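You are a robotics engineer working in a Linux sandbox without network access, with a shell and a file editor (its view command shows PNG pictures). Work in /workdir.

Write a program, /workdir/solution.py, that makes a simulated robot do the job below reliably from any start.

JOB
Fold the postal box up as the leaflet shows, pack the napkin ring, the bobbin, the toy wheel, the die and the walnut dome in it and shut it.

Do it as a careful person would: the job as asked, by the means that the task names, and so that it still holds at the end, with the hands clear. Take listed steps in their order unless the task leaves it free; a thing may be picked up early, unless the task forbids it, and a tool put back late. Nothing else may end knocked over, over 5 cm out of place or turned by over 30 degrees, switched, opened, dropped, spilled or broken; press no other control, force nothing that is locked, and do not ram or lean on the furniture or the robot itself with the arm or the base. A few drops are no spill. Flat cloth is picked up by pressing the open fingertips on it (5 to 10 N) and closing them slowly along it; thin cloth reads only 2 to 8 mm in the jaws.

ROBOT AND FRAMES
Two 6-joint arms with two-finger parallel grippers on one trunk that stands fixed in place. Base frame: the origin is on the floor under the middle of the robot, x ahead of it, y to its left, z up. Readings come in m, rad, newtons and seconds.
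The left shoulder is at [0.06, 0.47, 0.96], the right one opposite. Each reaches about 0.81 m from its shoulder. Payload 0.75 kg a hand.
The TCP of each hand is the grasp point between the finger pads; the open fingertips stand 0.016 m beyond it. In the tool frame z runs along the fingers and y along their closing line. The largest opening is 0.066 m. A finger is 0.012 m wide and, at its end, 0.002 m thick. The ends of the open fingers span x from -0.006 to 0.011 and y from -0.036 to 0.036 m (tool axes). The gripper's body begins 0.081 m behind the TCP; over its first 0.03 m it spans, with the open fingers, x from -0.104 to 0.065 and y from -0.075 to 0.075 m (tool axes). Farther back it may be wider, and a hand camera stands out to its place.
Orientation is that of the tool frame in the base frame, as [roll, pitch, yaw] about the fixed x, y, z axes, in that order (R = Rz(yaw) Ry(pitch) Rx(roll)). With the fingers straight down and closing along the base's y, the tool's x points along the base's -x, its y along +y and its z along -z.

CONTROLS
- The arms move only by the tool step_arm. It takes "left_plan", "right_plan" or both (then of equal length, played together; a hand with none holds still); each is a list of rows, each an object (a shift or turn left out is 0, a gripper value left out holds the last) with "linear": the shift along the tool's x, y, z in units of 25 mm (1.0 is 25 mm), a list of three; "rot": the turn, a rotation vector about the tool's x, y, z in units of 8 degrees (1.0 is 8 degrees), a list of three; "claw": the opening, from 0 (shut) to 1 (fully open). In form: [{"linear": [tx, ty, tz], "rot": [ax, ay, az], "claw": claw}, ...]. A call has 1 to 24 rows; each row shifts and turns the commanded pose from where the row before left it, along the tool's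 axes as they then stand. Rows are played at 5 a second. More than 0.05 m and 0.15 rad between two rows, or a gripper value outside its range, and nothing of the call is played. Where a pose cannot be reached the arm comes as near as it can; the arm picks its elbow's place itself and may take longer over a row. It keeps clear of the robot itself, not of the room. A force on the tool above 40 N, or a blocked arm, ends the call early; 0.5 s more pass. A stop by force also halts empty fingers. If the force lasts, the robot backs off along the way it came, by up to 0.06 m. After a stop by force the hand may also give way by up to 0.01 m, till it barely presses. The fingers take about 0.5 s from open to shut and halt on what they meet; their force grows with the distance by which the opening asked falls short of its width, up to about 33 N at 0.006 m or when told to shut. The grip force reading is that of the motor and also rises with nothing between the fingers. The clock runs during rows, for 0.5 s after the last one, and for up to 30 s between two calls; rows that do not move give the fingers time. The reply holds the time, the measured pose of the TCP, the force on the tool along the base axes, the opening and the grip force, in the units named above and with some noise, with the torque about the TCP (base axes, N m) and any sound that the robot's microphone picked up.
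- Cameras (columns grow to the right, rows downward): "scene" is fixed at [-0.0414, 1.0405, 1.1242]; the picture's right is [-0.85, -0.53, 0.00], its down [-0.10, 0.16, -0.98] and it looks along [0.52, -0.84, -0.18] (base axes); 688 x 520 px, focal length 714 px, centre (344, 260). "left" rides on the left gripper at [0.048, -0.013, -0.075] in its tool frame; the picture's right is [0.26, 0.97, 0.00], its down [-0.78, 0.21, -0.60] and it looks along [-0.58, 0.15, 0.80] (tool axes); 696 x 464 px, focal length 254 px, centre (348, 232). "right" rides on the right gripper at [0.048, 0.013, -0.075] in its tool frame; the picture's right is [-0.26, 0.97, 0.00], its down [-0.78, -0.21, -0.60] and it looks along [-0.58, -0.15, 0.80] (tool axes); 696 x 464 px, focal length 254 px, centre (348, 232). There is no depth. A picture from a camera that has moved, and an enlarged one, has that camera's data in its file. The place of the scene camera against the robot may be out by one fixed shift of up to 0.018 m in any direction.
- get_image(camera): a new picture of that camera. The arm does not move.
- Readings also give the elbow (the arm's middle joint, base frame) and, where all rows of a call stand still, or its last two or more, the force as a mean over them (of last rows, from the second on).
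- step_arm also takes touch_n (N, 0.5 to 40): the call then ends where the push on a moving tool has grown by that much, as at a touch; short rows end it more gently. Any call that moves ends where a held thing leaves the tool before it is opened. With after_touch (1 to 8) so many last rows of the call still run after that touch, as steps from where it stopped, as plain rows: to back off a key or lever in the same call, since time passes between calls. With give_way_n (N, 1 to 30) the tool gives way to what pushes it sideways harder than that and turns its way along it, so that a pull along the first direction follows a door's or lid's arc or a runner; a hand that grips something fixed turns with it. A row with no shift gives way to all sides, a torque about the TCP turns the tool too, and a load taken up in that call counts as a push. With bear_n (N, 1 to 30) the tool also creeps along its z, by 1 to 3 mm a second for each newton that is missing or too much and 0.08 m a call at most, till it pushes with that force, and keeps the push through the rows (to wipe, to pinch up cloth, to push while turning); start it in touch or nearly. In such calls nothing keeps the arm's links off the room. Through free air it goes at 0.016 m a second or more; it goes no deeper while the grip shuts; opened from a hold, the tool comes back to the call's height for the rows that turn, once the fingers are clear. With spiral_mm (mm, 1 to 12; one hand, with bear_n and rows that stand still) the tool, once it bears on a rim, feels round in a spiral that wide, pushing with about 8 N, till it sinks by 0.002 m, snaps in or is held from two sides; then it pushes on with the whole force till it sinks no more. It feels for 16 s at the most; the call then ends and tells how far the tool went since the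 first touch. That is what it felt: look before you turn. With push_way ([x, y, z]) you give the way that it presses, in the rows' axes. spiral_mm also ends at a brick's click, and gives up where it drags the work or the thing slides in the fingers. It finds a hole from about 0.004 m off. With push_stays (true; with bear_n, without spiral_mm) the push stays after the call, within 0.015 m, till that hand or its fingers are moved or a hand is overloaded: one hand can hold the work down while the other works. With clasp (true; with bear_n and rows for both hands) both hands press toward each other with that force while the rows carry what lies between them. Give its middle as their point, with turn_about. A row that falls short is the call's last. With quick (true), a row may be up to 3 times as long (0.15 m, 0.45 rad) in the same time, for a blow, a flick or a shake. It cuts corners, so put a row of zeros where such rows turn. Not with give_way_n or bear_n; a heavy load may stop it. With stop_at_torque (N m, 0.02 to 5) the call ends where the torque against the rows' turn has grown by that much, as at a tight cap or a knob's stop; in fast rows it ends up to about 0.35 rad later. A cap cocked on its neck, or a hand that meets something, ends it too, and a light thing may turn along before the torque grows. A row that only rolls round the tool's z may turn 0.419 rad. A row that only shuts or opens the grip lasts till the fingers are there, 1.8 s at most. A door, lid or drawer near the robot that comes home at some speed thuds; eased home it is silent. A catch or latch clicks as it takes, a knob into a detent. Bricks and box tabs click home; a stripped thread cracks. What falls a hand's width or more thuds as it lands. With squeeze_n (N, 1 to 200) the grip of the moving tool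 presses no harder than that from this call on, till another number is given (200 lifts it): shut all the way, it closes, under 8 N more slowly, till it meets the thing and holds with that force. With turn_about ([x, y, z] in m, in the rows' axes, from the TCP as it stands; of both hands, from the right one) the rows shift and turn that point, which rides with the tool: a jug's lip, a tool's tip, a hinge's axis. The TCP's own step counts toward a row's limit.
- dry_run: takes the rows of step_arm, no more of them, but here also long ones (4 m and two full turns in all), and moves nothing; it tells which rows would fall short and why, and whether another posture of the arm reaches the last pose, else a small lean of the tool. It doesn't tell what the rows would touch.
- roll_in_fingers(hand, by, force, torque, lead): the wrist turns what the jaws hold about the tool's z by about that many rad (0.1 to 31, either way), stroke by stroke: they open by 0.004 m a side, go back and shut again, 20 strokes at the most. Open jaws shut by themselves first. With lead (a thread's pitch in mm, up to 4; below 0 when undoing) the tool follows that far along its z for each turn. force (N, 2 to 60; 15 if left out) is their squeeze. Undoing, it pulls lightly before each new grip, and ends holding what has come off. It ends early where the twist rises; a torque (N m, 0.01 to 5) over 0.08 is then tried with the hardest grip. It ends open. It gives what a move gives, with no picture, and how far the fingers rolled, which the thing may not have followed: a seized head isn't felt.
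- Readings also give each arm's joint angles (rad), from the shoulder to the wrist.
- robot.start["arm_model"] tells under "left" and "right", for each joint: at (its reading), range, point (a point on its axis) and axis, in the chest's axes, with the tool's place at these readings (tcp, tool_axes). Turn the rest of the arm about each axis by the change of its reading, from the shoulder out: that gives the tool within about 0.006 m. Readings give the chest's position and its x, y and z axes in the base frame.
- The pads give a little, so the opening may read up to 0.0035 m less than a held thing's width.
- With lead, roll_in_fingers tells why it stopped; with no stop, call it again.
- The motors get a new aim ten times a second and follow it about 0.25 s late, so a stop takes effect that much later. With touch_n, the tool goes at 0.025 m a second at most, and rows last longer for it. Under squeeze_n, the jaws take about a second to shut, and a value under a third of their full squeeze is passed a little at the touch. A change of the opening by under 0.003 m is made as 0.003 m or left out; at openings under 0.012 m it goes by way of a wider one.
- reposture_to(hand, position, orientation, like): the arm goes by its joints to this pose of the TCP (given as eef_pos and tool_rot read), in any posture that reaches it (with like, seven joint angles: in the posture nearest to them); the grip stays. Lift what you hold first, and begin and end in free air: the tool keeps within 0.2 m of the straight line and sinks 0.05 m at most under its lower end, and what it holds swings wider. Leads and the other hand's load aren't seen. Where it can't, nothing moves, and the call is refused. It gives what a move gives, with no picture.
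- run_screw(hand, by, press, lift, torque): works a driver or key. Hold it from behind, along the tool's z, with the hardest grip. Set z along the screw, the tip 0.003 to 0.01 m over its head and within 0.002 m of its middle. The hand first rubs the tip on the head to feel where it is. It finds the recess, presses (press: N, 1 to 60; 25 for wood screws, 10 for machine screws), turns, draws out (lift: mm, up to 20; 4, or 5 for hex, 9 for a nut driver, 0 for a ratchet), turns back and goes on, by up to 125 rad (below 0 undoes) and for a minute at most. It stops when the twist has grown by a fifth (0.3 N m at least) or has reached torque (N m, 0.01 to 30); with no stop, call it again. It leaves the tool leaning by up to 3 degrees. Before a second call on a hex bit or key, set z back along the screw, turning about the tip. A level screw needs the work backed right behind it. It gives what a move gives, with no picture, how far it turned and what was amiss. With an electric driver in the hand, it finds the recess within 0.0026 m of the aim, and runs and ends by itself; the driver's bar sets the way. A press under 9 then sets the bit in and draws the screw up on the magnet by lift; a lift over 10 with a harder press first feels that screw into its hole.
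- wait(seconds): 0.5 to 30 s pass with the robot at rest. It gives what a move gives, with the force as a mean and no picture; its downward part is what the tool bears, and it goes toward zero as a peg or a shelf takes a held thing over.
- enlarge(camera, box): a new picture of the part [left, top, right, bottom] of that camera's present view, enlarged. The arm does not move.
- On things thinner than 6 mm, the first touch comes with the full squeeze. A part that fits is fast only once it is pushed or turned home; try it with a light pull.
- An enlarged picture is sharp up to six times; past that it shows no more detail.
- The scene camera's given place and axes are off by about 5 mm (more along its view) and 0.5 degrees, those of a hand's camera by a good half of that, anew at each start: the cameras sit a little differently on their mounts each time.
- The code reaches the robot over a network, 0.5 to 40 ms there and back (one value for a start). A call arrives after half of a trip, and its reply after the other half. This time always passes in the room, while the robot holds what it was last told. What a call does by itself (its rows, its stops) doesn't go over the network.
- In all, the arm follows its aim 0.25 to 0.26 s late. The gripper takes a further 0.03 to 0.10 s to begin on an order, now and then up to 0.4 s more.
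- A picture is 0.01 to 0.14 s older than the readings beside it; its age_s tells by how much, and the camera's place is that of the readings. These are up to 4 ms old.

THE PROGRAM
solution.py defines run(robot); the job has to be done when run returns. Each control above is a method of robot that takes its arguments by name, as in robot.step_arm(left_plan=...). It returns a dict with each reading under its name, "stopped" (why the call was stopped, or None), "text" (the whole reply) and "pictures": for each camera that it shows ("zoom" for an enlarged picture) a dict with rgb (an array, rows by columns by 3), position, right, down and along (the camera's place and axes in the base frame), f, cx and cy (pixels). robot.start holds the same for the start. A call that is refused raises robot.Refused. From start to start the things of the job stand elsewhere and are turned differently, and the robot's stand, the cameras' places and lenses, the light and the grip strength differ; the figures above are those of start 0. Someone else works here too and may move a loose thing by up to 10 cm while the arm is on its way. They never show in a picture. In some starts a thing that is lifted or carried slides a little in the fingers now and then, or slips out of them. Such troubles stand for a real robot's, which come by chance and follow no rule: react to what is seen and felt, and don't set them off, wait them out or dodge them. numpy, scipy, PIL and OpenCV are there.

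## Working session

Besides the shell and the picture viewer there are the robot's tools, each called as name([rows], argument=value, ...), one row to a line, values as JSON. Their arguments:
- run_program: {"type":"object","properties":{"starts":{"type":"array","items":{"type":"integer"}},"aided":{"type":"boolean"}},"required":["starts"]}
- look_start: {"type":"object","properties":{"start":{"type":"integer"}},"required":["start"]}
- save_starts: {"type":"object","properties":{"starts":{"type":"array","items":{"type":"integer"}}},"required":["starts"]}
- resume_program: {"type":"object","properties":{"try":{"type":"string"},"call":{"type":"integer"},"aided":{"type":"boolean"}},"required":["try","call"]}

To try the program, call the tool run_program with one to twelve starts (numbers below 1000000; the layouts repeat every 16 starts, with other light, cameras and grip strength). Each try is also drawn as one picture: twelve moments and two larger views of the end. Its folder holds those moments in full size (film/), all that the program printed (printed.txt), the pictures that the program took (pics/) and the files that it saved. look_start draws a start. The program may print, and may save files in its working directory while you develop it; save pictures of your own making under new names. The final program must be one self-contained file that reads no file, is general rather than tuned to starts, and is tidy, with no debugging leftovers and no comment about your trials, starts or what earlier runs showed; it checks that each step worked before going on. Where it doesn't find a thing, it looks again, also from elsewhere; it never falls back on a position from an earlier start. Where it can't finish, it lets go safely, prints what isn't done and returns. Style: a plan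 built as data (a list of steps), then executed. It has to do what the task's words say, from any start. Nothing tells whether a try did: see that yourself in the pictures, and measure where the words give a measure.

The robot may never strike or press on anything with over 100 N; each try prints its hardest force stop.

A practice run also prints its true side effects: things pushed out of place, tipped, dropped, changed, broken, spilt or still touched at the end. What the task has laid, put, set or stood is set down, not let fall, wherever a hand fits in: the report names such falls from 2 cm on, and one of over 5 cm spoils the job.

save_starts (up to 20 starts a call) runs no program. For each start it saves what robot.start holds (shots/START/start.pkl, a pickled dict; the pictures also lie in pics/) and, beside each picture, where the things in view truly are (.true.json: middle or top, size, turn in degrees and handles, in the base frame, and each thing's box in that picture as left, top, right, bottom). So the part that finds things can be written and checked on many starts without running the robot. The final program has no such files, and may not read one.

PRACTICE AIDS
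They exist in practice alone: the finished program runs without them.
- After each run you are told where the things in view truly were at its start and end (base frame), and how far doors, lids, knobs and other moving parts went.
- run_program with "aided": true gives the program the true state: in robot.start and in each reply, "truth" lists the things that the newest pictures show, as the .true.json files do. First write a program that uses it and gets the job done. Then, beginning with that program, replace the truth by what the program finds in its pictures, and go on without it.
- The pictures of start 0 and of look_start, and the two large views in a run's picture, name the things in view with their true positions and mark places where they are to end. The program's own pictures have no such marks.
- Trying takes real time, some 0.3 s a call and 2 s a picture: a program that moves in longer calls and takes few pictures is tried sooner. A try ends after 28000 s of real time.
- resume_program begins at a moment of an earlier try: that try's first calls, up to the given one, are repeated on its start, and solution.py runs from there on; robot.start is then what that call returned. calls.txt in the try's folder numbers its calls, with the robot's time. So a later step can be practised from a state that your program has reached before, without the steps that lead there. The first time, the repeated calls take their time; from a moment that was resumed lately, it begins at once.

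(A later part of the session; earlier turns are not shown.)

```bash
cd /workdir; cat src/a_math.py src/d_arm.py
```

```text
import re

import cv2
import numpy as np
from scipy.optimize import least_squares
from scipy.spatial.transform import Rotation

MM = 1e-3
DEG = np.pi / 180
X_, Y_, UP = np.eye(3)
TABLE = 0.74                    # height of the table top
HALF = 1.5 * MM                 # half the thickness of the card


class Failed(Exception):
    """A step could not be carried out."""


def cross(a, b):
    return np.array([a[1] * b[2] - a[2] * b[1], a[2] * b[0] - a[0] * b[2], a[0] * b[1] - a[1] * b[0]])


def skew(v):
    return np.array([[0, -v[2], v[1]], [v[2], 0, -v[0]], [-v[1], v[0], 0]])


def turn(v):
    """Rotation matrix of a rotation vector."""
    angle = np.sqrt(v[0] ** 2 + v[1] ** 2 + v[2] ** 2)
    if angle < 1e-12:
        return np.eye(3)
    k = skew(np.asarray(v) / angle)
    return np.eye(3) + np.sin(angle) * k + (1 - np.cos(angle)) * k @ k


def turn_of(R):
    """Rotation vector of a rotation matrix."""
    return Rotation.from_matrix(R).as_rotvec()


def unit(v):
    v = np.asarray(v, float)
    return v / np.linalg.norm(v)


def wrap(a):
    return (a + np.pi) % (2 * np.pi) - np.pi


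def axes(z, y):
    """Tool orientation with the fingers along z, closing as nearly along y as can be."""
    z = unit(z)
    y = unit(y - z * (y @ z))
    return np.column_stack([cross(y, z), y, z])


def inside(poly, pts):
    """Which of the 2D points lie in the polygon."""
    a, b = poly[None], np.roll(poly, -1, 0)[None]
    x, y = pts[:, 0, None], pts[:, 1, None]
    dy = b[..., 1] - a[..., 1]
    at = a[..., 0] + (y - a[..., 1]) * (b[..., 0] - a[..., 0]) / np.where(dy == 0, 1, dy)
    return (((a[..., 1] > y) != (b[..., 1] > y)) & (x < at)).sum(1) % 2 == 1


# ---------------------------------------------------------------- the arms

JOINTS = [0, 1, 3, 4, 5, 6]     # the six real joints among the seven readings
STIFFNESS = np.array([43, 265, 227, 10.4, 37, 10.4])            # N m / rad
DRAG = np.array([2, 20, 7, 3, 5, 3]) * 1e-3                     # lag of a joint that moves on, rad
PRESSED_DRAG = np.array([2, 10, 5, 3, 5, 3]) * 1e-3             # the same while a press takes the arm's weight
PRESSED_BIAS = np.array([0, 16, -6, 0, 0, 0]) * 1e-3
OPEN = 0.066                    # largest opening
TIP = np.array([2.75, 0, 16]) * MM                              # between the fingertips, tool frame


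def shoulder(hand):
    return np.array([0.06, 0.47 if hand == "left" else -0.47, 0.96])


def forward(hand, q):
    """TCP, tool axes and Jacobian at these joint angles."""
    s = -1 if hand == "left" else 1
    p, R, points, spin = shoulder(hand), np.eye(3), [], []
    links = ((0, 0, 0), (0.06, 0, 0.3), (0, 0, 0.3), (0, 0, 0), (0, 0, 0), (0, 0, 0.2))
    for angle, axis, link in zip(q, (s * UP, Y_, Y_, s * UP, Y_, s * UP), links):
        points.append(p)
        spin.append(R @ axis)
        R = R @ turn(axis * angle)
        p = p + R @ link
    return p, R, np.vstack([np.cross(spin, p - np.array(points)).T, np.array(spin).T])


def inverse(hand, p, R):
    """Joint angles (elbow up, wrist bent down) for tool poses; NaN where they are out of reach."""
    s = -1 if hand == "left" else 1
    w = p - 0.2 * R[..., 2] - shoulder(hand)
    r = np.hypot(w[..., 0], w[..., 1])
    far, upper, bend = np.hypot(r, w[..., 2]), np.hypot(0.06, 0.3), np.arctan2(0.06, 0.3)
    with np.errstate(invalid="ignore"):
        lift = np.arctan2(r, w[..., 2]) - np.arccos((upper ** 2 + far ** 2 - 0.09) / (2 * upper * far)) - bend
        elbow = np.pi - np.arccos((upper ** 2 + 0.09 - far ** 2) / (0.6 * upper)) + bend
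    waist = np.arctan2(w[..., 1], w[..., 0])
    cw, sw, ce, se = np.cos(waist), np.sin(waist), np.cos(lift + elbow), np.sin(lift + elbow)
    forearm = np.stack([np.stack(row, -1) for row in (
        (cw * ce, sw * ce, -se), (-sw, cw, 0 * cw), (cw * se, sw * se, ce))], -2)
    M = forearm @ R
    return np.stack([s * waist, lift, elbow, s * np.arctan2(M[..., 1, 2], M[..., 0, 2]),
                     np.arccos(np.clip(M[..., 2, 2], -1, 1)), s * np.arctan2(M[..., 2, 1], -M[..., 2, 0])], -1)


def pressing(J, lag):
    """The downward force that a lag of the three big joints stands for."""
    return -np.linalg.solve(J[:3, :3].T, (STIFFNESS * lag)[:3])[2]


class Arm:
    """One arm: its readings, its calibration, and moves that allow for its joints' friction."""

    def __init__(self, robot, hand, errors):
        self.robot, self.hand = robot, hand
        self.errors = errors    # joint offsets, tool shift, base shift, and what is left over near here
        self.read(robot.start)
        sag = self.q[[1, 2, 4]].sum() - np.pi                   # the hand starts out told to point straight down
        self.command = forward(hand, (self.q - sag * np.array([0, 0.65, 0.3, 0, 0.05, 0])) * [1, 1, 1, 0, 1, 1])[:2]
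        self.goal = self.q.copy()
        self.opening = OPEN
        self.sense = np.zeros(6)                                # the way that each joint last moved
        self.bias = np.array([0, -18, 0, 0, 0, 0]) * 1e-3       # lag that is left in free air
        self.trim = np.zeros(6)                                 # lag that is left under a press
        self.boost = 0.0                                        # force that a press has fallen short by
        self.travel = 0.0
        self.mount = nominal_mount(hand)

    def read(self, reply):
        h = self.hand
        R = Rotation.from_euler("xyz", reply[h + "_tool_rot"]).as_matrix()
        self.q = inverse(h, np.array(reply[h + "_eef_pos"]), R)
        joints = np.array(reply[h + "_joint angles"])[JOINTS]
        if not np.abs(self.q - joints).max() < 0.02:
            self.q = joints
        self.force = np.array(reply.get(h + "_mean force", reply[h + "_force"]))
        self.torque = np.array(reply[h + "_wrist_torque"])
        self.width = reply[h + "_grip_width"]
        self.squeeze = reply[h + "_finger_force"]
        self.text = reply["text"]

    def pose(self, q=None):
        """Best estimate of the true TCP and tool axes."""
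        e = self.errors
        p, R, _ = forward(self.hand, (self.q if q is None else q) + e[:6])
        return p + R @ e[6:9] + e[9:12] + e[12:15], turn(e[15:18]) @ R

    def tip(self, finger=0):
        """Where a fingertip (1 or -1 along the tool's y), or the point between them, is."""
        p, R = self.pose()
        return p + R @ (TIP + Y_ * finger * self.width / 2)

    def joints_for(self, p, R):
        e = self.errors
        R = turn(-e[15:18]) @ R
        return inverse(self.hand, p - R @ e[6:9] - e[9:12] - e[12:15], R) - e[:6]

    def rows(self, q, opening, force=0.0, finger=0):
        """Rows that lead on to these joint angles, with what friction and a press on a fingertip ask for."""
        change = q - self.goal
        self.sense = np.clip(self.sense + change / 0.002, -1, 1)
        self.travel += np.abs(change).max()
        self.goal = q
        aim = q + self.bias + DRAG * self.sense
        if force:
            _, R, J = forward(self.hand, q)
            load = -J.T @ np.r_[UP, cross(R @ (TIP + Y_ * finger * self.width / 2), UP)] / STIFFNESS
            aim = q + self.bias + min(force / 14, 1) * PRESSED_BIAS + PRESSED_DRAG * self.sense + self.trim
            aim += load * force + load * (self.boost - pressing(J, self.trim)) * [1, 1, 1, 0, 0, 0]
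        p, R, _ = forward(self.hand, aim)
        (p0, R0), rows = self.command, []
        shift, spin = p - p0, turn_of(R0.T @ R)
        n = int(max(np.linalg.norm(shift) / 0.049, np.linalg.norm(spin) / 0.145)) + 1
        for k in range(n):
            rows.append({"linear": (R0.T @ shift / n / 0.025).tolist(), "rot": (spin / n / (8 * DEG)).tolist()})
            rows[-1]["claw"] = float(np.clip((self.opening + (opening - self.opening) * (k + 1) / n) / OPEN, 0, 1))
            R0 = R0 @ turn(spin / n)
        self.command, self.opening = (p, R), opening
        return rows

    def play(self, path, **options):
        """Go through a list of aims. Card that leaves the fingers is no reason to stay stopped."""
        path = list(path)
        while path:
            rows, ends = [], []
            while len(ends) < len(path) and len(rows) < 19:
                rows += self.rows(*path[len(ends)])
                ends.append(len(rows))
            reply = self.robot.step_arm(**{self.hand + "_plan": rows}, **options)
            self.read(reply)
            done = len(ends)
            if reply["stopped"]:
                self.command, self.goal = forward(self.hand, self.q)[:2], self.q.copy()
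                if "left the tool" not in reply["stopped"]:
                    raise Failed(f"the {self.hand} arm was {reply['stopped']}")
                row = re.search(r"row (\d+)", reply["stopped"])
                done, self.opening = np.searchsorted(ends, int(row[1]) if row else len(rows)), self.width
            del path[:done]

    def line(self, poses, opening, step, spin):
        """Joint angles and openings along straight lines through poses, each (p, R) or (p, R, opening)."""
        (p0, R0), o0, path = self.pose(self.goal), self.opening, []
        for p, R, *given in poses:
            o = given[0] if given else o0 if opening is None else opening
            w = turn_of(R0.T @ R)
            n = int(max(np.linalg.norm(p - p0) / step, np.linalg.norm(w) / spin)) + 1
            for t in np.arange(1, n + 1) / n:
                q = self.joints_for(p0 + (p - p0) * t, R0 @ turn(w * t))
                if np.isnan(q).any():
                    raise Failed(f"out of the {self.hand} arm's reach")
                path.append((q, o if t == 1 else o0 + (o - o0) * t))
            p0, R0, o0 = p, R, o
        return path

    def learn(self, start):
        """After a move in free air, take the lag that is left into the joints' bias."""
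        moved = (np.abs(self.q - start) > 0.004) & (np.abs(self.sense) == 1)
        self.bias += np.where(moved, 0.8, 0.5) * np.clip(self.goal - self.q, -0.03, 0.03)

    def move(self, poses, opening=None, step=6 * MM, spin=3 * DEG, rest=1, free=False, **options):
        """Go along straight lines through true tool poses."""
        start, path = self.q, self.line(poses, opening, step, spin)
        self.trim, self.boost = np.zeros(6), 0.0
        self.play(path + path[-1:] * rest, **options)
        if free:
            self.learn(start)

    def press(self, poses, force, finger=0, opening=None, step=6 * MM, spin=3 * DEG, **options):
        """Go through poses while a fingertip bears down; what is amiss is made up for in the next call."""
        if not self.trim.any():
            self.sense[1:3] = 0
        qs, openings = zip(*self.line(poses, opening, step, spin))
        if openings[-1] != self.opening:                        # the fingers answer a row sooner than the arm
            qs, openings = qs + qs[-1:], (self.opening,) + openings
        self.play([(q, o, force, finger) for q, o in zip(qs, openings)], **options)
        J, miss = forward(self.hand, self.q)[2], self.goal - self.q
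        miss -= np.linalg.lstsq(J, np.eye(6)[2] * (J[2] @ miss), rcond=0.01)[0]
        self.trim = np.clip(self.trim + 0.6 * miss, -0.06, 0.06)
        self.boost = np.clip(self.boost + 0.6 * (force + pressing(J, PRESSED_DRAG * self.sense) - self.force[2]), -14, 14)

    def swing(self, q, opening=None):
        """A move by the joints, in free air."""
        start, q0 = self.q, self.goal
        reach = np.abs(q - q0) * [1, 1, 1, 0.6, 0.6, 0.6]
        n = int(reach.max() / 0.07) + 1
        opening = self.opening if opening is None else opening
        ts = (1 - np.cos(np.pi * np.arange(1, n + 2) / (n + 1))) / 2
        self.play([(q0 + (q - q0) * t, opening) for t in [*ts, 1]])
        self.learn(start)

    def settle(self, p, R, within=0.8 * MM, tries=3):
        """Come to rest at a pose in free air."""
        for _ in range(tries):
            self.move([(p, R)], free=True)
            now, axes_now = self.pose()
            if np.linalg.norm(now - p) < within and np.linalg.norm(turn_of(axes_now @ R.T)) < 0.7 * DEG:
                break

    def grip(self, opening, **options):
        rows = [{"linear": [0, 0, 0], "claw": opening / OPEN}, {"linear": [0, 0, 0]}]
        reply = self.robot.step_arm(**{self.hand + "_plan": rows}, **options)
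        self.read(reply)
        self.opening = opening
        if reply["stopped"]:
            self.command, self.goal = forward(self.hand, self.q)[:2], self.q.copy()
```

```bash
cd /workdir; cat dev/prim4.py; cat solution.py
```

```text
from prim3 import *
def truth(w,h,sync=True):
    w.shot(h); w.tell()
    if sync:
        for k,t in w.now.items():
            if k.startswith('postal box ') and 'now' in t: w.ang[k[11:]]=t['now']*DEG
            if k=='postal box' and t['tilt']<3:
                d=np.r_[t['centre'][:2],(t['yaw']-90)*DEG]
                if np.abs(d-w.x[36:]).max()>.012 or np.abs(d-w.x[36:])[:2].max()>.004: w.x[36:]=d; w.P[36:,:]=0; w.P[:,36:]=0; w.moved(.002,.01)
def sounds(a): return [l for l in a.text.split('\n') if re.search('ound|hear|click|thud',l)] or ''
def stuck(L,d,f0,t0,t):
    """flap angle when its edge keeps its place on the pad"""
    h=L*np.sin((f0-t0)*DEG)-d*np.sin(t0*DEG)
    return t+np.arcsin(np.clip((h+d*np.sin(t*DEG))/L,-1,1))/DEG
class Lev(Lever):
    def outer(s,t,o,v,z=-1.5):
        z+=4.8*abs(np.sin(s.lean*DEG)); return s.pose(t,o,v-o*np.cos(t*DEG),z-o*np.sin(t*DEG))
    def stroke(s,t0,end,N,S,f0,hold=0):
        a,L=s.a,s.L; a.grip(a.width-(9+8*(f0>3))*MM,squeeze_n=S); i=s.note('sq')[0]; v=i[0]; w0=a.width/MM
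        d=w0-needed(L,f0,0,t0)
        gap=lambda t:needed(L,stuck(L,d,f0,t0,t),d,t)
        t=t0
        way=[t0]
        while way[-1]<end: way.append(way[-1]+min(.3+.25*(way[-1]-t0),.8 if f0<3 else 1.4))
        for ts in np.split(np.array(way[1:]),[4,21] if f0<3 else [4,14,23]):
            off=a.width/MM-gap(t)
            a.press([(*s.pose(t,gap(t)+off,v),min(a.opening,(gap(t)+off-7)*MM)) for t in ts],N,-s.flip); t=ts[-1]; s.note(f'{t:.0f} exp {gap(t):.1f} {stuck(L,d,f0,t0,t):.0f}')
            if a.width/MM-gap(t)-off<-4.5: 
                p,R=a.pose(); a.move([(p+UP*.03,R)]); raise Failed('lost the edge')
        if hold: s.w.robot.wait(seconds=hold)
        truth(s.w,s.h,False)
        o=a.width/MM; a.opening=a.width+MM; v=s.tips()[0]
        a.press([(*s.pose(t,min(66,o+k),v),min(66,o+k)*MM) for k in (4,7.5)],14,-s.flip); s.note('open')
        return t,v,stuck(L,d,f0,t0,t)
    def lift(s,ends=((16,21,16),(40,20,12)),d=16,z=60,hold=0):
        a,w,L=s.a,s.w,s.L; o=min(66,L+d+8); d=o-L-8; f0=w.ang.get(s.name,0)/DEG
        print('LIFT',s.name); a.swing(a.joints_for(*s.outer(-6,o,L+3.2,z)),o*MM); w.look(s.h,free=s.free,reaches=(24,16,10,6,4,3))
        a.move([s.outer(-6,o,L+3.2,10)],free=True); a.settle(*s.outer(-6,o,L+3.2,8),tries=1); w.look(s.h,free=s.free)
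        a.move([s.outer(-6,o,L+3.2)],step=3*MM,rest=0); a.press([s.outer(-6,o,L+3.2)],8,s.flip); s.note('touch')
        a.grip((L+d)*MM); i=s.note('close')[0]
        t=-np.arcsin(3/(L+d))/DEG; N=ends[0][1]
        a.press([s.outer(t,L+d,i[2])],N-6,-s.flip*.3); s.note('both'); a.press([s.outer(t,L+d,i[2])],N,-s.flip*.6); s.note('press')
        for k,(end,N,S) in enumerate(ends):
            te,v,peak=s.stroke(t,end,N,S,f0,hold*(k==len(ends)-1)); f0=max(f0,.585*(peak-14)); t=0
            if k<len(ends)-1:
                a.press([(*s.pose(te/2,o,v),o*MM)],16,-s.flip,spin=4*DEG); a.press([s.pose(-1,o,v)],ends[k+1][1],-s.flip,spin=4*DEG); s.note('back')
        oo=a.opening/MM; a.move([s.pose(te,oo,v,12),(*s.pose(0,o,v,z),o*MM)],step=10*MM,spin=5*DEG); truth(w,s.h)
def held(w,name,uv,down,flip,ang):
    Rp,tp=panel_frames({**w.ang,**{k:v*DEG for k,v in ang.items()}})[name]
    R=axes(Rp@np.r_[down,0][:3],flip*Rp[:,2]); return w.W(Rp@np.r_[uv,0][:3]*MM+tp-R@TIP,R)
def face(w,h,name,along,flip=1,lean=0,t0=-35,t1=45,depth=18,hold=0,see=None,S=20):
    a=w.arms[h]; lv=Lever(w,name,along,flip,lean,h); L=lv.L; print('FACE',name)
    def at(t,o,v,z,f):
        T=turn(lv.axis*t*DEG); R=axes(T@-lv.up,flip*(T@lv.out))@turn(Y_*lean*DEG)
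        return w.W(lv.at+(lv.out*v+lv.up*z)*MM-R@(TIP+Y_*f*flip*o*MM/2),R)
    on=lambda t,s:at(t,0,-s*np.sin(t*DEG),s*np.cos(t*DEG),0)
    a.swing(a.joints_for(*at(t0,24,L+15,45,0)),.024); truth(w,h); w.look(h,free=[name],reaches=(32,24,16,10,6,4,3))
    f=w.ang[name]; E=np.array([L*np.cos(f),L*np.sin(f)]); z=np.array([np.sin(t0*DEG),-np.cos(t0*DEG)]); c=np.array([np.cos(t0*DEG),np.sin(t0*DEG)])
    lo=E+z*depth+c*4; lo=lo-z*max(0,(1.5-lo[1])/-z[1])
    a.move([at(t0,24,*(lo+(12,12)),1),at(t0,24,*lo,1)],step=4*MM); w.rep(h,'straddle')
    a.grip(0,squeeze_n=S); w.rep(h,'grip')
    m=w.B(a.tip(),np.eye(3))[0]-lv.at; s=m@lv.up/MM/np.cos(t0*DEG); dv=m@lv.out/MM+s*np.sin(t0*DEG); print('   s',s.round(1),'dv',dv.round(1))
    w.x[36:38]+=(w.box()[1]@lv.out*dv*MM)[:2]
    for ts in np.array_split(np.linspace(t0,t1,16),2):
        a.move([on(t,s) for t in ts],rest=0); w.rep(h,f'face {ts[-1]:.0f}')
    if see: w.scene(*see)
    if hold: w.robot.wait(seconds=hold)
    truth(w,h,False); r=.585*(t1+90-14)-90+8
    a.move([on(t,s) for t in np.linspace(t1,r,8)],spin=5*DEG)
    a.grip(.03,squeeze_n=200); a.move([on(r,90)],step=12*MM); w.moved(.004,.01); truth(w,h)
def shift(w,h,at,to,y=(0,-1,0)):
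    d=np.r_[np.array(to)-w.x[36:38],0]; drag(w,h,at,d/.95,y=y); truth(w,h)
class Counted:
    """counts the robot's calls so that a try can be resumed at a mark"""
    def __init__(s,robot,n=0): s.r=robot; s.n=n; s.start=robot.start; s.Refused=robot.Refused
    def __getattr__(s,k):
        def call(**o):
            s.n+=1; return getattr(s.r,k)(**o)
        return call
def mark(w):
    pickle.dump(w.state(),open(f'mark{w.robot.n}.pkl','wb')); print('MARK',w.robot.n)
def begin(robot,run=None,call=0):
    if run: robot.start['pictures']={}
    w=World(Counted(robot,call))
    if run: w.restore(glob.glob(f'/workdir/runs/{run}_*/mark{call}.pkl')[0])
    return w
def zoom(w,h,at,half=40,tag='z'):
    """hand camera close-up round a point of the tool frame (mm)"""
    a=w.arms[h]; Y=(np.array(at)*MM-a.mount[0])@a.mount[1]; px=np.array([348,232])+254*Y[:2]/Y[2]
    p=w.shot(h,[int(px[0]-half*1.5),int(px[1]-half),int(px[0]+half*1.5),int(px[1]+half)]); w.n+=1; cv2.imwrite(f'v{w.n:03d}_{tag}.png',p['rgb'][...,::-1]); w.tell()
def calibrate(w,h='right'):
    a=w.arms[h]
    for at,z,y in (((-.05,0,.16),(0,0,-1),(1,0,0)),((-.12,.03,.12),(.3,-.3,-1),(1,-1,0)),((-.2,0.03,.1),(0,-.3,-1),(0,-1,0)),((-.2,0.05,.08),(0,.3,-1),(0,-1,0))):
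        a.swing(a.joints_for(*w.W(*tool(at,z,y)))); w.look(h,reaches=(32,32,24,16,10,6,4,3))

def retry(w,f,n=4,h='right'):
    for k in range(n):
        try: return f()
        except Failed as e:
            print('FAILED',str(e)[:120]); a=w.arms[h]; p,R=a.pose(); a.move([(p+UP*.03,R)]); a.move([(p+UP*.06,R)],opening=.066); w.moved(); truth(w,h)
import sys; sys.path.insert(0,'/workdir/dev')
from prim4 import *
def run(robot):
    w=begin(robot,'026',20); a=w.arms['right']; h='right'
    P=((16,21,16),(40,20,12),(40,20,12))
    try:
        retry(w,lambda:Lev(w,'right side',0,1,0).lift(P[int(w.ang['right side']>3*DEG):2])); mark(w)
        face(w,h,'right side',0,1,15,hold=30); mark(w)
        retry(w,lambda:Lev(w,'left side',-10,-1,10).lift(P[int(w.ang['left side']>3*DEG):])); mark(w)
    except Failed as e: print('FAILED',e)
    finally: w.done()
```

```bash
cd /workdir; cat dev/exp.py dev/prim3.py; cat dev/show.sh dev/jl2.py
```

```text
# development harness: tracking filter + logging
import sys,pickle,glob
for f in sorted(glob.glob('/workdir/src/[a-d]_*.py')): exec(compile(open(f).read(),f,'exec'))
np.set_printoptions(linewidth=200,suppress=True)
LOCAL=np.r_[[.7*MM]*3,[.2*DEG]*3]
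JL=[]
_play=Arm.play
def play(self,rows,**o):
    q0=self.q.copy()
    try: _play(self,rows,**o)
    finally: JL.append(dict(h=self.hand,q0=q0,q=self.q.copy(),goal=self.goal.copy(),cmd=inverse(self.hand,*self.command),sense=self.sense.copy(),T=self.torque.copy(),aim=rows[-1][1:],n=len(rows),F=self.force.copy()))
Arm.play=play
class World:
    def __init__(s,robot):
        sys.stdout=open('out.txt','w',buffering=1)
        s.robot=robot; s.x=np.zeros(39); one=np.r_[np.array([.3,.6,.8,1,1.8,3.5])*DEG,[1*MM]*3,[2.5*MM]*3,LOCAL]
        s.P=np.diag(np.r_[one,one,.003,.003,.02]**2); s.arms={h:Arm(robot,h,s.x[18*k:18*k+18]) for k,h in enumerate(('left','right'))}
        s.ang={}; s.n=0; s.truth={t['name']:t for t in robot.start.get('truth',[])}; s.log=[]
        for h,a in s.arms.items():
            if h in robot.start['pictures']:
                m,g=fit_mount(robot.start['pictures'][h],h,a.width); a.mount=m; print(h,'mount',(m[0]*1e3).round(1),g)
        if s.truth: s.cheat()
    def cheat(s):
        t=s.truth['postal box']; s.x[36:]=t['centre'][0],t['centre'][1],(t['yaw']-90)*DEG
        for n in NAMES[1:]:
            if 'postal box '+n in s.truth: s.ang[n]=s.truth['postal box '+n]['now']*DEG
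    def box(s): return np.array([s.x[36],s.x[37],TABLE+HALF]),turn(UP*s.x[38])
    def W(s,p,R): t,B=s.box(); return t+B@p,B@R
    def B(s,p,R): t,B=s.box(); return B.T@(p-t),B.T@R
    def moved(s,d=.005,a=.03): s.P[36:,36:]+=np.diag([d,d,a])**2
    def shot(s,cam,box=None):
        r=s.robot.enlarge(camera=cam,box=box) if box else s.robot.get_image(camera=cam)
        s.now={t['name']:t for t in r.get('truth',[])}; s.truth.update(s.now)
        return r['pictures']['zoom' if box else cam]
    def tell(s):
        print('    TRUE',{k[11:]:round(t['now']) for k,t in s.now.items() if abs(t.get('now',0))>.6},[(t['centre'],t['yaw'],t['tilt']) for k,t in s.now.items() if k=='postal box'])
    def scene(s,at,half=.13,tag='s'):
        sc=s.robot.start['pictures']['scene'] if 'scene' in s.robot.start['pictures'] else s.__dict__.setdefault('sc',None) or s.shot('scene'); s.sc=sc
        px,z=project(sc,*stated_camera(sc),s.W(np.array(at)*MM,np.eye(3))[0]); r=half*sc['f']/z
        x0=int(np.clip(px[0]-r,0,688-2*r)); y0=int(np.clip(px[1]-r*.76,0,520-1.52*r))
        p=s.shot('scene',[x0,y0,int(x0+2*r),int(y0+1.51*r)]); s.n+=1; cv2.imwrite(f'v{s.n:03d}_{tag}.png',p['rgb'][...,::-1]); s.tell()
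    def look(s,h,free=(),reaches=(16,10,6,4,3),asd=.3,tag='h',update=True):
        a=s.arms[h]; k=18*(h=='right'); pic=s.shot(h); v=View(pic)
        keep=np.exp(-a.travel/.7); a.travel=0; i=slice(k+12,k+18); s.x[i]*=keep; s.P[i]*=keep; s.P[:,i]*=keep; s.P[i,i]+=np.diag(LOCAL**2)*(1-keep**2)
        p,R=a.pose(); c=p+R@a.mount[0]; t,B=s.box(); H=np.zeros((6,39)); L=np.eye(6); L[:3,3:]=-skew(c-p)
        H[:,k:k+6]=L@forward(h,a.q)[2]; H[:3,k+6:k+9]=R; H[:3,k+9:k+12]=np.eye(3); H[:,i]=L; H[0,36]=H[1,37]=H[5,38]=-1; H[:3,38]=-cross(UP,c-t)
        H=np.vstack([B.T@H[:3],B.T@H[3:]]); S=H@s.P@H.T+np.diag([.2*MM]*3+[.05*DEG]*3)**2
        prior=np.eye(6+len(free))*asd**2; prior[:6,:6]=S; c0,R0=s.B(c,R@a.mount[1])
        f=v.fit(c0,R0,s.ang,free,prior,reaches); s.n+=1
        s.log.append(dict(pic=pic,c=c0,R=R0,ang=dict(s.ang),free=free,prior=prior,truth=s.now,n=s.n))
        im=pic['rgb'].copy()
        if f:
            if update:
                G=s.P@H.T@np.linalg.inv(S); s.x+=G@f['x'][:6]; s.P-=G@(S-f['cov'][:6,:6])@G.T; s.ang=f['angles']
            print(f'  look {s.n}',len(f['good']),f['good'].mean().round(2),'dx',(f['x'][:3]*1e3).round(1),(f['x'][3:6]/DEG).round(1),'box',s.x[36:38].round(4),round(s.x[38]/DEG+90,1),{n:round(f['angles'][n]/DEG) for n in free})
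            for q,g in zip(v.edges(f['c'],f['R'],f['angles'])[1],range(9999)): cv2.circle(im,tuple(np.round(q).astype(int)),1,(255,0,0),-1)
        cv2.imwrite(f'v{s.n:03d}_{tag}.png',im[...,::-1]); s.tell(); return f
    def rep(s,h,tag=''):
        a=s.arms[h]; p,R=s.B(*a.pose()); g,Rg=s.B(*a.pose(a.goal)); t,B=s.box()
        print(tag,'tip',((p+R@TIP)*1e3).round(1),'err',((p-g)*1e3).round(1),(turn_of(R@Rg.T)/DEG).round(1),'F',(B.T@a.force).round(1),'T',(B.T@a.torque).round(2),'w',round(a.width*1e3,1),a.squeeze,[l for l in a.text.split('\n') if 'sound' in l or 'hear' in l or 'click' in l])
    def done(s): pickle.dump(JL,open('joints.pkl','wb')); pickle.dump(s.log,open('log.pkl','wb')); pickle.dump(s.state(),open('state.pkl','wb'))
    def state(s): return dict(x=s.x.copy(),P=s.P.copy(),ang=dict(s.ang),arms={h:{k:v for k,v in a.__dict__.items() if k not in('robot','errors')} for h,a in s.arms.items()})
    def restore(s,path):
        d=pickle.load(open(path,'rb')); s.x[:]=d['x']; s.P=d['P']; s.ang=d['ang']
        for h,a in s.arms.items(): a.__dict__.update(d['arms'][h])
def tool(at,z,y,finger=0,opening=0.):
    """pose with a fingertip (finger=+-1 along y) or the middle between the tips at a point"""
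    R=axes(np.array(z,float),np.array(y,float)); return np.array(at,float)-R@(TIP+Y_*finger*opening/2),R
from exp import *
LEN={'side':43,'wing':35,'flap':34,'inner wall':40,'front wall':43}
def length(n): return [v for k,v in LEN.items() if k in n][0]
def needed(L,phi,d,t):
    e=np.array([np.cos(phi*DEG),np.sin(phi*DEG)]); n=np.array([e[1],-e[0]])
    Q=np.r_[np.linspace(0,L,200)[:,None]*e+1.5*n,[L*e-1.5*n]]-(-d,1.5)
    x=Q@(np.cos(t*DEG),np.sin(t*DEG)); h=Q@(-np.sin(t*DEG),np.cos(t*DEG))
    return (x-np.tan(5.5*DEG)*h)[h>=0].max()
class Lever:
    def __init__(s,w,name,along=0,flip=1,lean=0,h='right',see=None,free=None):
        s.w,s.h,s.a,s.name,s.flip,s.lean=w,h,w.arms[h],name,flip,lean; s.free=free or [name]
        at,s.out,s.up,s.axis=crease(name,w.ang); s.at=at+s.axis*along*MM; s.L=length(name); s.see=see; s.log=[]
    def pose(s,t,o,v,z=None):
        T=turn(s.axis*t*DEG); R=axes(T@-s.up,s.flip*(T@s.out))@turn(Y_*s.lean*DEG)
        z=1.5+max(0,2*np.sin(t*DEG))+4.8*abs(np.sin(s.lean*DEG)) if z is None else z
        return s.w.W(s.at+(s.out*v+s.up*z)*MM-R@(TIP-Y_*s.flip*o*MM/2),R)
    def tips(s):
        f=lambda k:(s.w.B(s.a.tip(k*s.flip),np.eye(3))[0]-s.at)/MM
        i,o=f(-1),f(1); return i@s.out,i@s.up,o@s.out,o@s.up,i@s.axis
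    def note(s,tag,shot=False):
        a=s.a; i=s.tips(); T=(s.w.box()[1].T@a.torque)@s.axis; F=s.w.box()[1].T@a.force
        e=turn_of(a.pose()[1]@a.pose(a.goal)[1].T)/DEG
        print(f'   {tag}: in {i[0]:.1f} {i[1]-1.5:.1f} al {i[4]:.1f} out {i[2]:.1f} {i[3]+1.5:.1f} F {F@s.out:.0f} {F@s.axis:.0f} {F[2]:.0f} T {T:.2f} w {a.width/MM:.1f} S {a.squeeze:.0f} e {np.linalg.norm(e):.1f} b {a.boost:.0f}',[l for l in a.text.split('\n') if 'ound' in l] or '')
        if shot and s.see: s.w.scene(*s.see)
        return i,T
    def hover(s,t,o,d,z):
        a,w=s.a,s.w; a.swing(a.joints_for(*s.pose(t,o,-d,z)),o*MM); w.look(s.h,free=s.free,reaches=(24,16,10,6,4,3))
    def land(s,t,o,d,N):
        a=s.a; a.move([s.pose(t,o,-d)],step=3*MM,rest=0); s.start=a.tip(-s.flip); a.press([s.pose(t,o,-d)],N-4,-s.flip); a.press([s.pose(t,o,-d)],N,-s.flip); return s.note('press')
    def leave(s,t,v,o=66,z=60):
        a,w=s.a,s.w; shift=a.tip(-s.flip)-s.start
        a.press([(*s.pose(t,o,v),o*MM)],8,-s.flip,squeeze_n=200); a.move([s.pose(t*.7,o,v,8),s.pose(0,o,v,z)],step=12*MM,spin=5*DEG); w.moved(.005,.02)
        w.look(s.h,free=s.free,reaches=(32,24,16,10,6,4,3)); print('  REST',{n:round(w.ang[n]/DEG) for n in s.free}); return w.ang[s.name]/DEG
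    def pinch(s,first,end,N,S,d=20,z=60):
        a,w,L=s.a,s.w,s.L; o=min(66,L+d+5); d=o-L-5; t=-np.arcsin(2.3/o)/DEG
        print('PINCH',s.name,first,end,N,S,d); s.hover(t,o,d,z)
        a.move([s.pose(t,o,-d,14)],free=True); a.settle(*s.pose(t,o,-d,11),tries=2); w.look(s.h,free=s.free)
        i,T=s.land(t,o,d,N)
        for k in range(4*first):
            gap=i[3]-i[1]+3
            if T>-.4: t+=.6
            elif gap>1.3: t-=(gap-.8)/o/DEG
            elif abs(a.force[2]-N)<3: break
            a.press([s.pose(t,o,-d)],N,-s.flip); i,T=s.note('adj')
        a.grip(0,squeeze_n=S); v=s.note('sq')[0][0]
        for ts in np.array_split(np.linspace(0,end,int(end/2.6)+1),int(end/7)+1):
            o=a.width/MM
            if o<L*.7: break
            a.press([s.pose(t,o,v) for t in ts],N,-s.flip); s.note(f'{ts[-1]:.0f}')
        w.shot(s.h); w.tell(); peak=w.now.get('postal box '+s.name,{}).get('now',0)
        w.ang[s.name]=max(w.ang.get(s.name,0),.6*(end*1.5-14)*DEG)
        return s.leave(ts[-1],v,z=z)
    def roll(s,end,N=20,S=14,T=26,hold=0):
        a,w,L=s.a,s.w,s.L; s.hover(0,66,min(L+5,61-L*np.cos(w.ang[s.name])),65); f0=w.ang[s.name]/DEG; d=min(L+5,61-L*np.cos(f0*DEG))
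        print('ROLL',s.name,round(f0),end,round(d)); a.move([s.pose(0,66,-d,12)],free=True); d=-s.land(0,66,d,N)[0][0]
        f1=max(f0+20,T+np.arcsin(min(1,(L*np.sin(f0*DEG)+d*np.sin(T*DEG))/L))/DEG) if f0<50 else f0+30
        way=[(t,f) for t,f in zip(np.linspace(0,T,7),np.linspace(f0,f1,7))]+[(T-(f>140)*(f-140)*.2,f) for f in np.linspace(f1,end,9)[1:]]
        def at(t,f,pre=1): o=needed(L,f,d,t)-pre; return (*s.pose(t,o,-d),o*MM)
        for k in range(0,15,3):
            a.press([at(*x) for x in way[k:k+3]],N,-s.flip,squeeze_n=S); s.note(f'{way[k+2][0]:.0f} {way[k+2][1]:.0f} o {a.opening*1e3:.1f}',k>=9)
        if hold: w.robot.wait(seconds=hold)
        r=.585*(end-14); w.ang[s.name]=r*DEG
        a.press([at(T,f,0) for f in np.linspace(end,r+10,5)[1:]],N*.7,-s.flip)
        return s.leave(T*.6,-d)
    def ladder(s,end):
        for k in range(7):
            f=s.w.ang.get(s.name,0)/DEG
            try:
                if f<3: s.pinch(1,16,27,16,16)
                elif f<22: s.pinch(0,40,20,11)
                elif f<.585*(end-14)-4: s.roll(min(end,140) if f<50 else end)
                else: return
            except Failed as e:
                print('FAILED',e); a=s.a; a.grip(.066,squeeze_n=200); p,R=a.pose(); a.move([(p+UP*.04,R)]); s.w.moved()
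def drag(w,h,at,shift,y=(1,0,0),P=12):
    a=w.arms[h]; p,R=w.W(*tool(np.array([*at,1.5])*MM,-UP,y)); a.swing(a.joints_for(p+UP*.05,R),.004); w.look(h)
    a.move([(p,R)],rest=0); a.press([(p,R)],P); a.press([(p,R)],P); p0=a.pose()[0]
    for t in np.linspace(0,1,5)[1:]: a.press([(p+shift*t,R)],P,step=10*MM); w.rep(h,'dragged')
    p1=a.pose()[0]; a.move([(p1+UP*.1,R)],opening=.066); w.x[36:38]+=(p1-p0)[:2]; w.moved(.01,.03); print('hand moved',p1-p0); w.look(h,reaches=(48,32,32,24,16,10,6,4,3))
def resume(robot,run):
    robot.start['pictures']={}
    w=World(robot); w.restore(glob.glob(f'/workdir/runs/{run}_*/state.pkl')[0]); return w
tail -n +${2:-15} /workdir/runs/$1*/out.txt | grep -v "  look" | sed 's/\[(\[0.*//; s/ \[\]$//' | tr -s ' ' | paste -sd'~' | sed 's/~ TRUE//g; s/~/\n/g' | cut -c1-${3:-200}
import sys; sys.path.insert(0,'/workdir/dev')
from exp import *
for run in sys.argv[1:]:
    JL=pickle.load(open(glob.glob(f'/workdir/runs/{run}_*/joints.pkl')[0],'rb')); print(run)
    for j in JL[-9:]:
        p,R,J=forward(j['h'],j['q']); d=j['cmd']-j['q']; tau=STIFFNESS*d
        print('tilt %5.1f'%(np.arccos(-R[2,2])/DEG),'cmd-q',(d*1e3).round(0),'goal-q',((j['goal']-j['q'])*1e3).round(0),'dq',((j['q']-j['q0'])*1e3).round(0),'F',j['F'].round(0),'T',j['T'].round(1),'read tau',(-J.T@np.r_[j['F'],j['T']]).round(1)[[1,2,4]],'K d',tau.round(1)[[1,2,4]])
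```

```bash
cd /workdir; cat src/b_card.py src/c_vision.py
```

```text
# ---------------------------------------------------------------- the blank
# Box frame: origin in the middle of the base, x towards the front wall, y towards the right side.

def make_panels():
    panels = {}

    def add(name, parent, hinge, out, outline, creases):
        out = np.array([*out, 0.0])
        panels[name] = dict(parent=parent, at=np.array([*hinge, 0]) * MM, out=out, axis=cross(out, UP),
                            poly=np.array(outline, float) * MM, creases=creases)

    def both(half):
        return half + [(u, -v) for u, v in half[::-1]]

    def one(half, s):
        return [(u, s * v) for u, v in half]

    add("base", None, (0, 0), (1, 0), both([(86.7, 81.5), (-86.6, 81.5)]), {0, 1, 2, 3})
    for s, side in ((1, "right"), (-1, "left")):
        add(f"{side} side", "base", (0, s * 81.5), (0, s),
            one([(83, 81.5), (83, 124.5), (-83, 124.5), (-83, 81.5)], s), {0, 2, 3})
        add(f"{side} front ear", f"{side} side", (83.2, s * 103.5), (1, 0),
            one([(83, 84.7), (138.4, 84.7), (138.4, 112.1), (118, 122.4), (83, 122.4)], s), {4})
        add(f"{side} back ear", f"{side} side", (-83.2, s * 103.5), (-1, 0),
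            one([(-83, 84.7), (-132.3, 84.7), (-132.3, 112.4), (-112.7, 122.5), (-83, 122.5)], s), {4})
    add("front wall", "base", (86.7, 0), (1, 0), both([(86.7, 81.5), (92, 82.7), (129.5, 82.7)]), {2, 5})
    add("wall top", "front wall", (129.5, 0), (1, 0), both([(129.5, 78.8), (136.5, 78.7)]), {1, 3})
    add("inner wall", "wall top", (136.5, 0), (1, 0),
        both([(136.5, 78.6), (176.4, 75.8), (176.4, 62), (179.4, 60), (179.4, 29), (176.4, 27)]), {11})
    add("back wall", "base", (-86.6, 0), (-1, 0), both([(-86.6, 81.6), (-129.7, 81.6)]), {1, 3})
    add("lid", "back wall", (-129.7, 0), (-1, 0), both([(-129.7, 77.5), (-292.4, 77.5)]), {0, 1, 2, 3})
    for s, side in ((1, "right"), (-1, "left")):
        add(f"{side} lid wing", "lid", (-211, s * 77), (0, s),
            one([(-134.6, 77.5), (-136.1, 84.2), (-140.7, 91.2), (-148, 97.6), (-158.1, 104.6), (-173, 112),
                 (-270.9, 112), (-285.1, 77.5)], s), {7})
    add("lid flap", "lid", (-292.4, 0), (-1, 0), both([(-292.4, 72.7), (-326.4, 59.9)]), {3})
    return panels


PANELS = make_panels()
NAMES = list(PANELS)
SLOTS = [np.array([(77.6, s * 26.4), (81.8, s * 26.4), (81.8, s * 63), (77.6, s * 63)]) * MM for s in (1, -1)]


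def carried_by(name):
    """Indices of the panels that move when this one turns."""
    out = [NAMES.index(name)]
    for other, panel in PANELS.items():
        if panel["parent"] == name:
            out += carried_by(other)
    return out


def make_edge_points(step=3.5 * MM):
    """Points on the cut edges of the flat blank, with their outward normals and panel indices."""
    rows = []
    for k, panel in enumerate(PANELS.values()):
        loops = [(panel["poly"], panel["creases"], 1)] + [(slot, (), -1) for slot in SLOTS if k == 0]
        for poly, creases, sense in loops:
            ahead = np.roll(poly, -1, 0)
            sense *= np.sign((poly[:, 0] * ahead[:, 1] - poly[:, 1] * ahead[:, 0]).sum())
            for i, (a, b) in enumerate(zip(poly, ahead)):
                length = np.linalg.norm(b - a)
                if i in creases or length < 4 * MM:
                    continue
                t, n = (b - a) / length, max(1, round((length - 2 * MM) / step))
                for j in range(n):
                    u, v = a + t * (MM + (length - 2 * MM) * (j + 0.5) / n)
                    rows.append((u, v, 0, t[1] * sense, -t[0] * sense, 0, k))
    rows = np.array(rows)
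    return rows[:, :3], rows[:, 3:6], rows[:, 6].astype(int)


CARRIED = {name: carried_by(name) for name in NAMES}
EDGE_AT, EDGE_OUT, EDGE_PANEL = make_edge_points()


def panel_frames(angles):
    """For each panel, the (R, t) that takes a point of the flat blank to the box frame."""
    frames = {"base": (np.eye(3), np.zeros(3))}
    for name, panel in list(PANELS.items())[1:]:
        R0, t0 = frames[panel["parent"]]
        R = turn(panel["axis"] * angles.get(name, 0.0))
        frames[name] = (R0 @ R, t0 + R0 @ (panel["at"] - R @ panel["at"]))
    return frames


def crease(name, angles):
    """A panel's crease in the box frame: middle, direction of the unfolded panel, its inner normal, axis."""
    panel = PANELS[name]
    R, t = panel_frames(angles)[panel["parent"]]
    return R @ panel["at"] + t, R @ panel["out"], R[:, 2], R @ panel["axis"]


# ---------------------------------------------------------------- pictures

def nominal_mount(hand):
    """Place and axes (right, down, along) of a hand camera in its tool frame."""
    s = 1 if hand == "right" else -1
    along = unit([-0.5772, -0.1528 * s, 0.8022])
    right = unit([-0.256 * s, 0.9667, 0])
    right = unit(right - along * (right @ along))
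    return np.array([48.2, 12.7 * s, -75.0]) * MM, np.column_stack([right, cross(along, right), along])


def stated_camera(pic):
    U, _, V = np.linalg.svd(np.column_stack([pic["right"], pic["down"], pic["along"]]))
    return np.array(pic["position"], float), U @ V


def project(pic, c, R, pts):
    """Pixels and depths of points seen from a camera at c with axes R."""
    Y = (pts - c) @ R
    centre = np.array([pic["cx"], pic["cy"]]) - 0.5
    return centre + pic["f"] * Y[..., :2] / np.maximum(Y[..., 2:], 1e-4), Y[..., 2]


def profiles(image, px, normals, offsets):
    """Image values along short lines across an edge."""
    total = 0
    for side in (-1, 0, 1):
        start = px + side * normals[:, ::-1] * [1, -1]
        mx, my = [(start[:, j, None] + normals[:, j, None] * offsets).astype("f4") for j in (0, 1)]
        total = total + cv2.remap(image, mx, my, cv2.INTER_CUBIC, borderMode=cv2.BORDER_REPLICATE)
    return total / 3


def image_normals(px, ahead, outside):
    t = ahead - px
    n = (t / np.linalg.norm(t, axis=1)[:, None])[:, ::-1] * [1, -1]
    return n * np.sign(((outside - px) * n).sum(1))[:, None]


def finger_outline(opening):
    """Points on the fingers' silhouette (tool frame), points just ahead of them, and points inside."""
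    rows = []
    for s in (1, -1):
        a, a2, b, b2, c = (np.array([x, s * (opening / MM / 2 + y), z]) * MM for x, y, z in (
            (7.6, 2.77, 16), (15.13, 18.76, -21.1), (-2.08, 0.2, 16), (-20.83, 5.36, -36.1), (7.6, 0.2, 16)))
        for p, q, ts in ((a, a2, np.linspace(0.1, 1, 10)), (b, b2, np.linspace(0.1, 1, 10)),
                         (c, b, np.linspace(0.3, 0.7, 4))):
            rows += [(p + (q - p) * t, p + (q - p) * (t + 0.01), (a2 + b2 + b + c) / 4) for t in ts]
    return np.array(rows).transpose(1, 0, 2)


def fit_mount(pic, hand, opening):
    """Where the hand camera really sits, from the fingers in its picture; with the share that fitted."""
    c0, R0 = nominal_mount(hand)
    pts, ahead, within = finger_outline(opening)
    grey = pic["rgb"].astype("f4").mean(2)

    def pixels(d, p):
        return project(pic, c0 + d[:3] * MM, R0 @ turn(d[3:] * 1e-3), p)[0]

    d = np.zeros(6)
    for reach in (18, 12, 6, 4, 3):
        px = pixels(d, pts)
        n = -image_normals(px, pixels(d, ahead), pixels(d, within))
        offsets = np.arange(-reach - 1, reach + 1.1, 0.25)
        values = profiles(grey, px, n, offsets)
        rise = (values[:, 8:] - values[:, :-8]) * (values[:, :-8] < 75)
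        found = rise.max(1) > 20
        edge = px + n * offsets[4:-4][rise.argmax(1)][:, None]
        fit = least_squares(lambda x: np.r_[((pixels(x, pts) - edge) * n).sum(1) * found, x * 0.1], d,
                            loss="soft_l1" if reach > 6 else "cauchy", f_scale=2 if reach > 6 else 0.5)
        d = fit.x
    return (c0 + d[:3] * MM, R0 @ turn(d[3:] * 1e-3)), np.mean(found & (np.abs(fit.fun[:-6]) < 0.5))


def place_edges(frames, eye, which=slice(None)):
    """Edge points on the faces turned to the eye, with outward and face normals, and how squarely they are seen."""
    k = EDGE_PANEL[which]
    Rs = np.array([frames[name][0] for name in NAMES])[k]
    pts = np.einsum("nij,nj->ni", Rs, EDGE_AT[which]) + np.array([frames[name][1] for name in NAMES])[k]
    sight = eye - pts
    facing = (sight * Rs[:, :, 2]).sum(1) / np.linalg.norm(sight, axis=1)
    pts += Rs[:, :, 2] * (np.sign(facing) * HALF)[:, None]
    return pts, np.einsum("nij,nj->ni", Rs, EDGE_OUT[which]), Rs[:, :, 2], np.abs(facing)


def unhidden(frames, eye, pts, own):
    """Which points no other panel hides from the eye."""
    free = np.ones(len(pts), bool)
    for k, name in enumerate(NAMES):
        R, t = frames[name]
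        a, b = (pts - t) @ R, (eye - t) @ R
        s = (np.sign(b[2]) * HALF * 0.9 - a[:, 2]) / (b[2] - a[:, 2] + 1e-12)
        i = np.flatnonzero((s > 0) & (s < 1) & (own != k) & free)
        if len(i):
            free[i[inside(PANELS[name]["poly"], (a[i] + s[i, None] * (b - a[i]))[:, :2])]] = False
    return free


class View:
    """A picture prepared for fitting the card's edges."""

    def __init__(self, pic):
        self.pic = pic
        rgb = pic["rgb"].astype("f4")
        self.card = cv2.GaussianBlur(rgb[..., 0] - 0.5 * rgb[..., 2], (0, 0), 0.6)
        black = (rgb.max(2) < 75) & (rgb[..., 0] - rgb[..., 2] < 8 + 0.2 * rgb[..., 0])
        black = cv2.morphologyEx(black.astype("u1"), cv2.MORPH_OPEN, np.ones((7, 7), "u1"))
        self.robot = cv2.dilate(black, np.ones((9, 9), "u1")).astype("f4")

    def edges(self, c, R, angles):
        """The edge points in sight: indices, pixels and outward normals in the picture."""
        frames = panel_frames(angles)
        pts, out, face, facing = place_edges(frames, c)
        px, depth = project(self.pic, c, R, pts)
        size = np.array(self.card.shape[::-1])
        i = np.flatnonzero((facing > 0.12) & (depth > 0.02) & (px > 4).all(1) & (px < size - 5).all(1))
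        i = i[self.robot[px[i, 1].astype(int), px[i, 0].astype(int)] == 0]
        i = i[unhidden(frames, c, pts[i], EDGE_PANEL[i])]
        ahead = project(self.pic, c, R, pts[i] + np.cross(face[i], out[i]) * MM)[0]
        return i, px[i], image_normals(px[i], ahead, project(self.pic, c, R, pts[i] + out[i] * MM)[0])

    def steps(self, px, n, reach):
        """How strongly the card ends at each offset across the given edge points."""
        offsets = np.arange(-reach - 1, reach + 1.1, 0.25)
        values = profiles(self.card, px, n, offsets)
        offsets = offsets[4:-4]
        return offsets, (values[:, :-8] - values[:, 8:]) * (profiles(self.robot, px, n, offsets) < 0.5)

    def fit(self, c, R, angles, free, prior, reaches):
        """Refine the camera's pose in the box frame and the free angles; prior is their covariance."""
        angles, x, info = dict(angles), np.zeros(len(prior)), np.linalg.inv(prior)
        for reach in reaches:
            i, px, n = self.edges(c, R, angles)
            if len(i) < 8:
                return None
            offsets, drop = self.steps(px, n, reach)
            j = (np.minimum(drop, 60) * np.exp(-0.72 * (offsets / reach) ** 2)).argmax(1)
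            row = np.arange(len(j))
            for _ in range(10):
                on = drop[row, np.minimum(j + 1, len(offsets) - 1)] > drop[row, j]
                j = j + on - (~on & (drop[row, np.maximum(j - 1, 0)] > drop[row, j]))
            edge, trust = px + n * offsets[j][:, None], np.clip((drop[row, j] - 6) / 15, 0, 1)
            for _ in range(4):
                pts = place_edges(panel_frames(angles), c, i)[0]
                px, depth = project(self.pic, c, R, pts)
                miss = ((edge - px) * n).sum(1)
                slope = np.c_[n, -(n * ((pts - c) @ R)[:, :2]).sum(1) / depth] * (self.pic["f"] / depth)[:, None] @ R.T
                columns = [-slope, -np.cross(pts - c, slope)]
                for name in free:
                    at, _, _, axis = crease(name, angles)
                    moved = np.isin(EDGE_PANEL[i], CARRIED[name])
                    columns.append(((np.cross(axis, pts - at) * slope).sum(1) * moved)[:, None])
                J = np.hstack(columns)
                weight = trust / (1 + (5 * miss / reach) ** 2) ** 2 / (1 + reach / 4) ** 2
                normal = J.T @ (J * weight[:, None]) + info
                d = np.linalg.solve(normal, J.T @ (weight * miss) - info @ x)
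                x, c, R = x + d, c + d[:3], turn(d[3:6]) @ R
                for name, change in zip(free, d[6:]):
                    angles[name] = angles.get(name, 0.0) + change
        good = (np.abs(miss) < 1.2) & (trust > 0.3)
        return dict(c=c, R=R, angles=angles, x=x, cov=np.linalg.inv(normal), good=good, panel=EDGE_PANEL[i])
```

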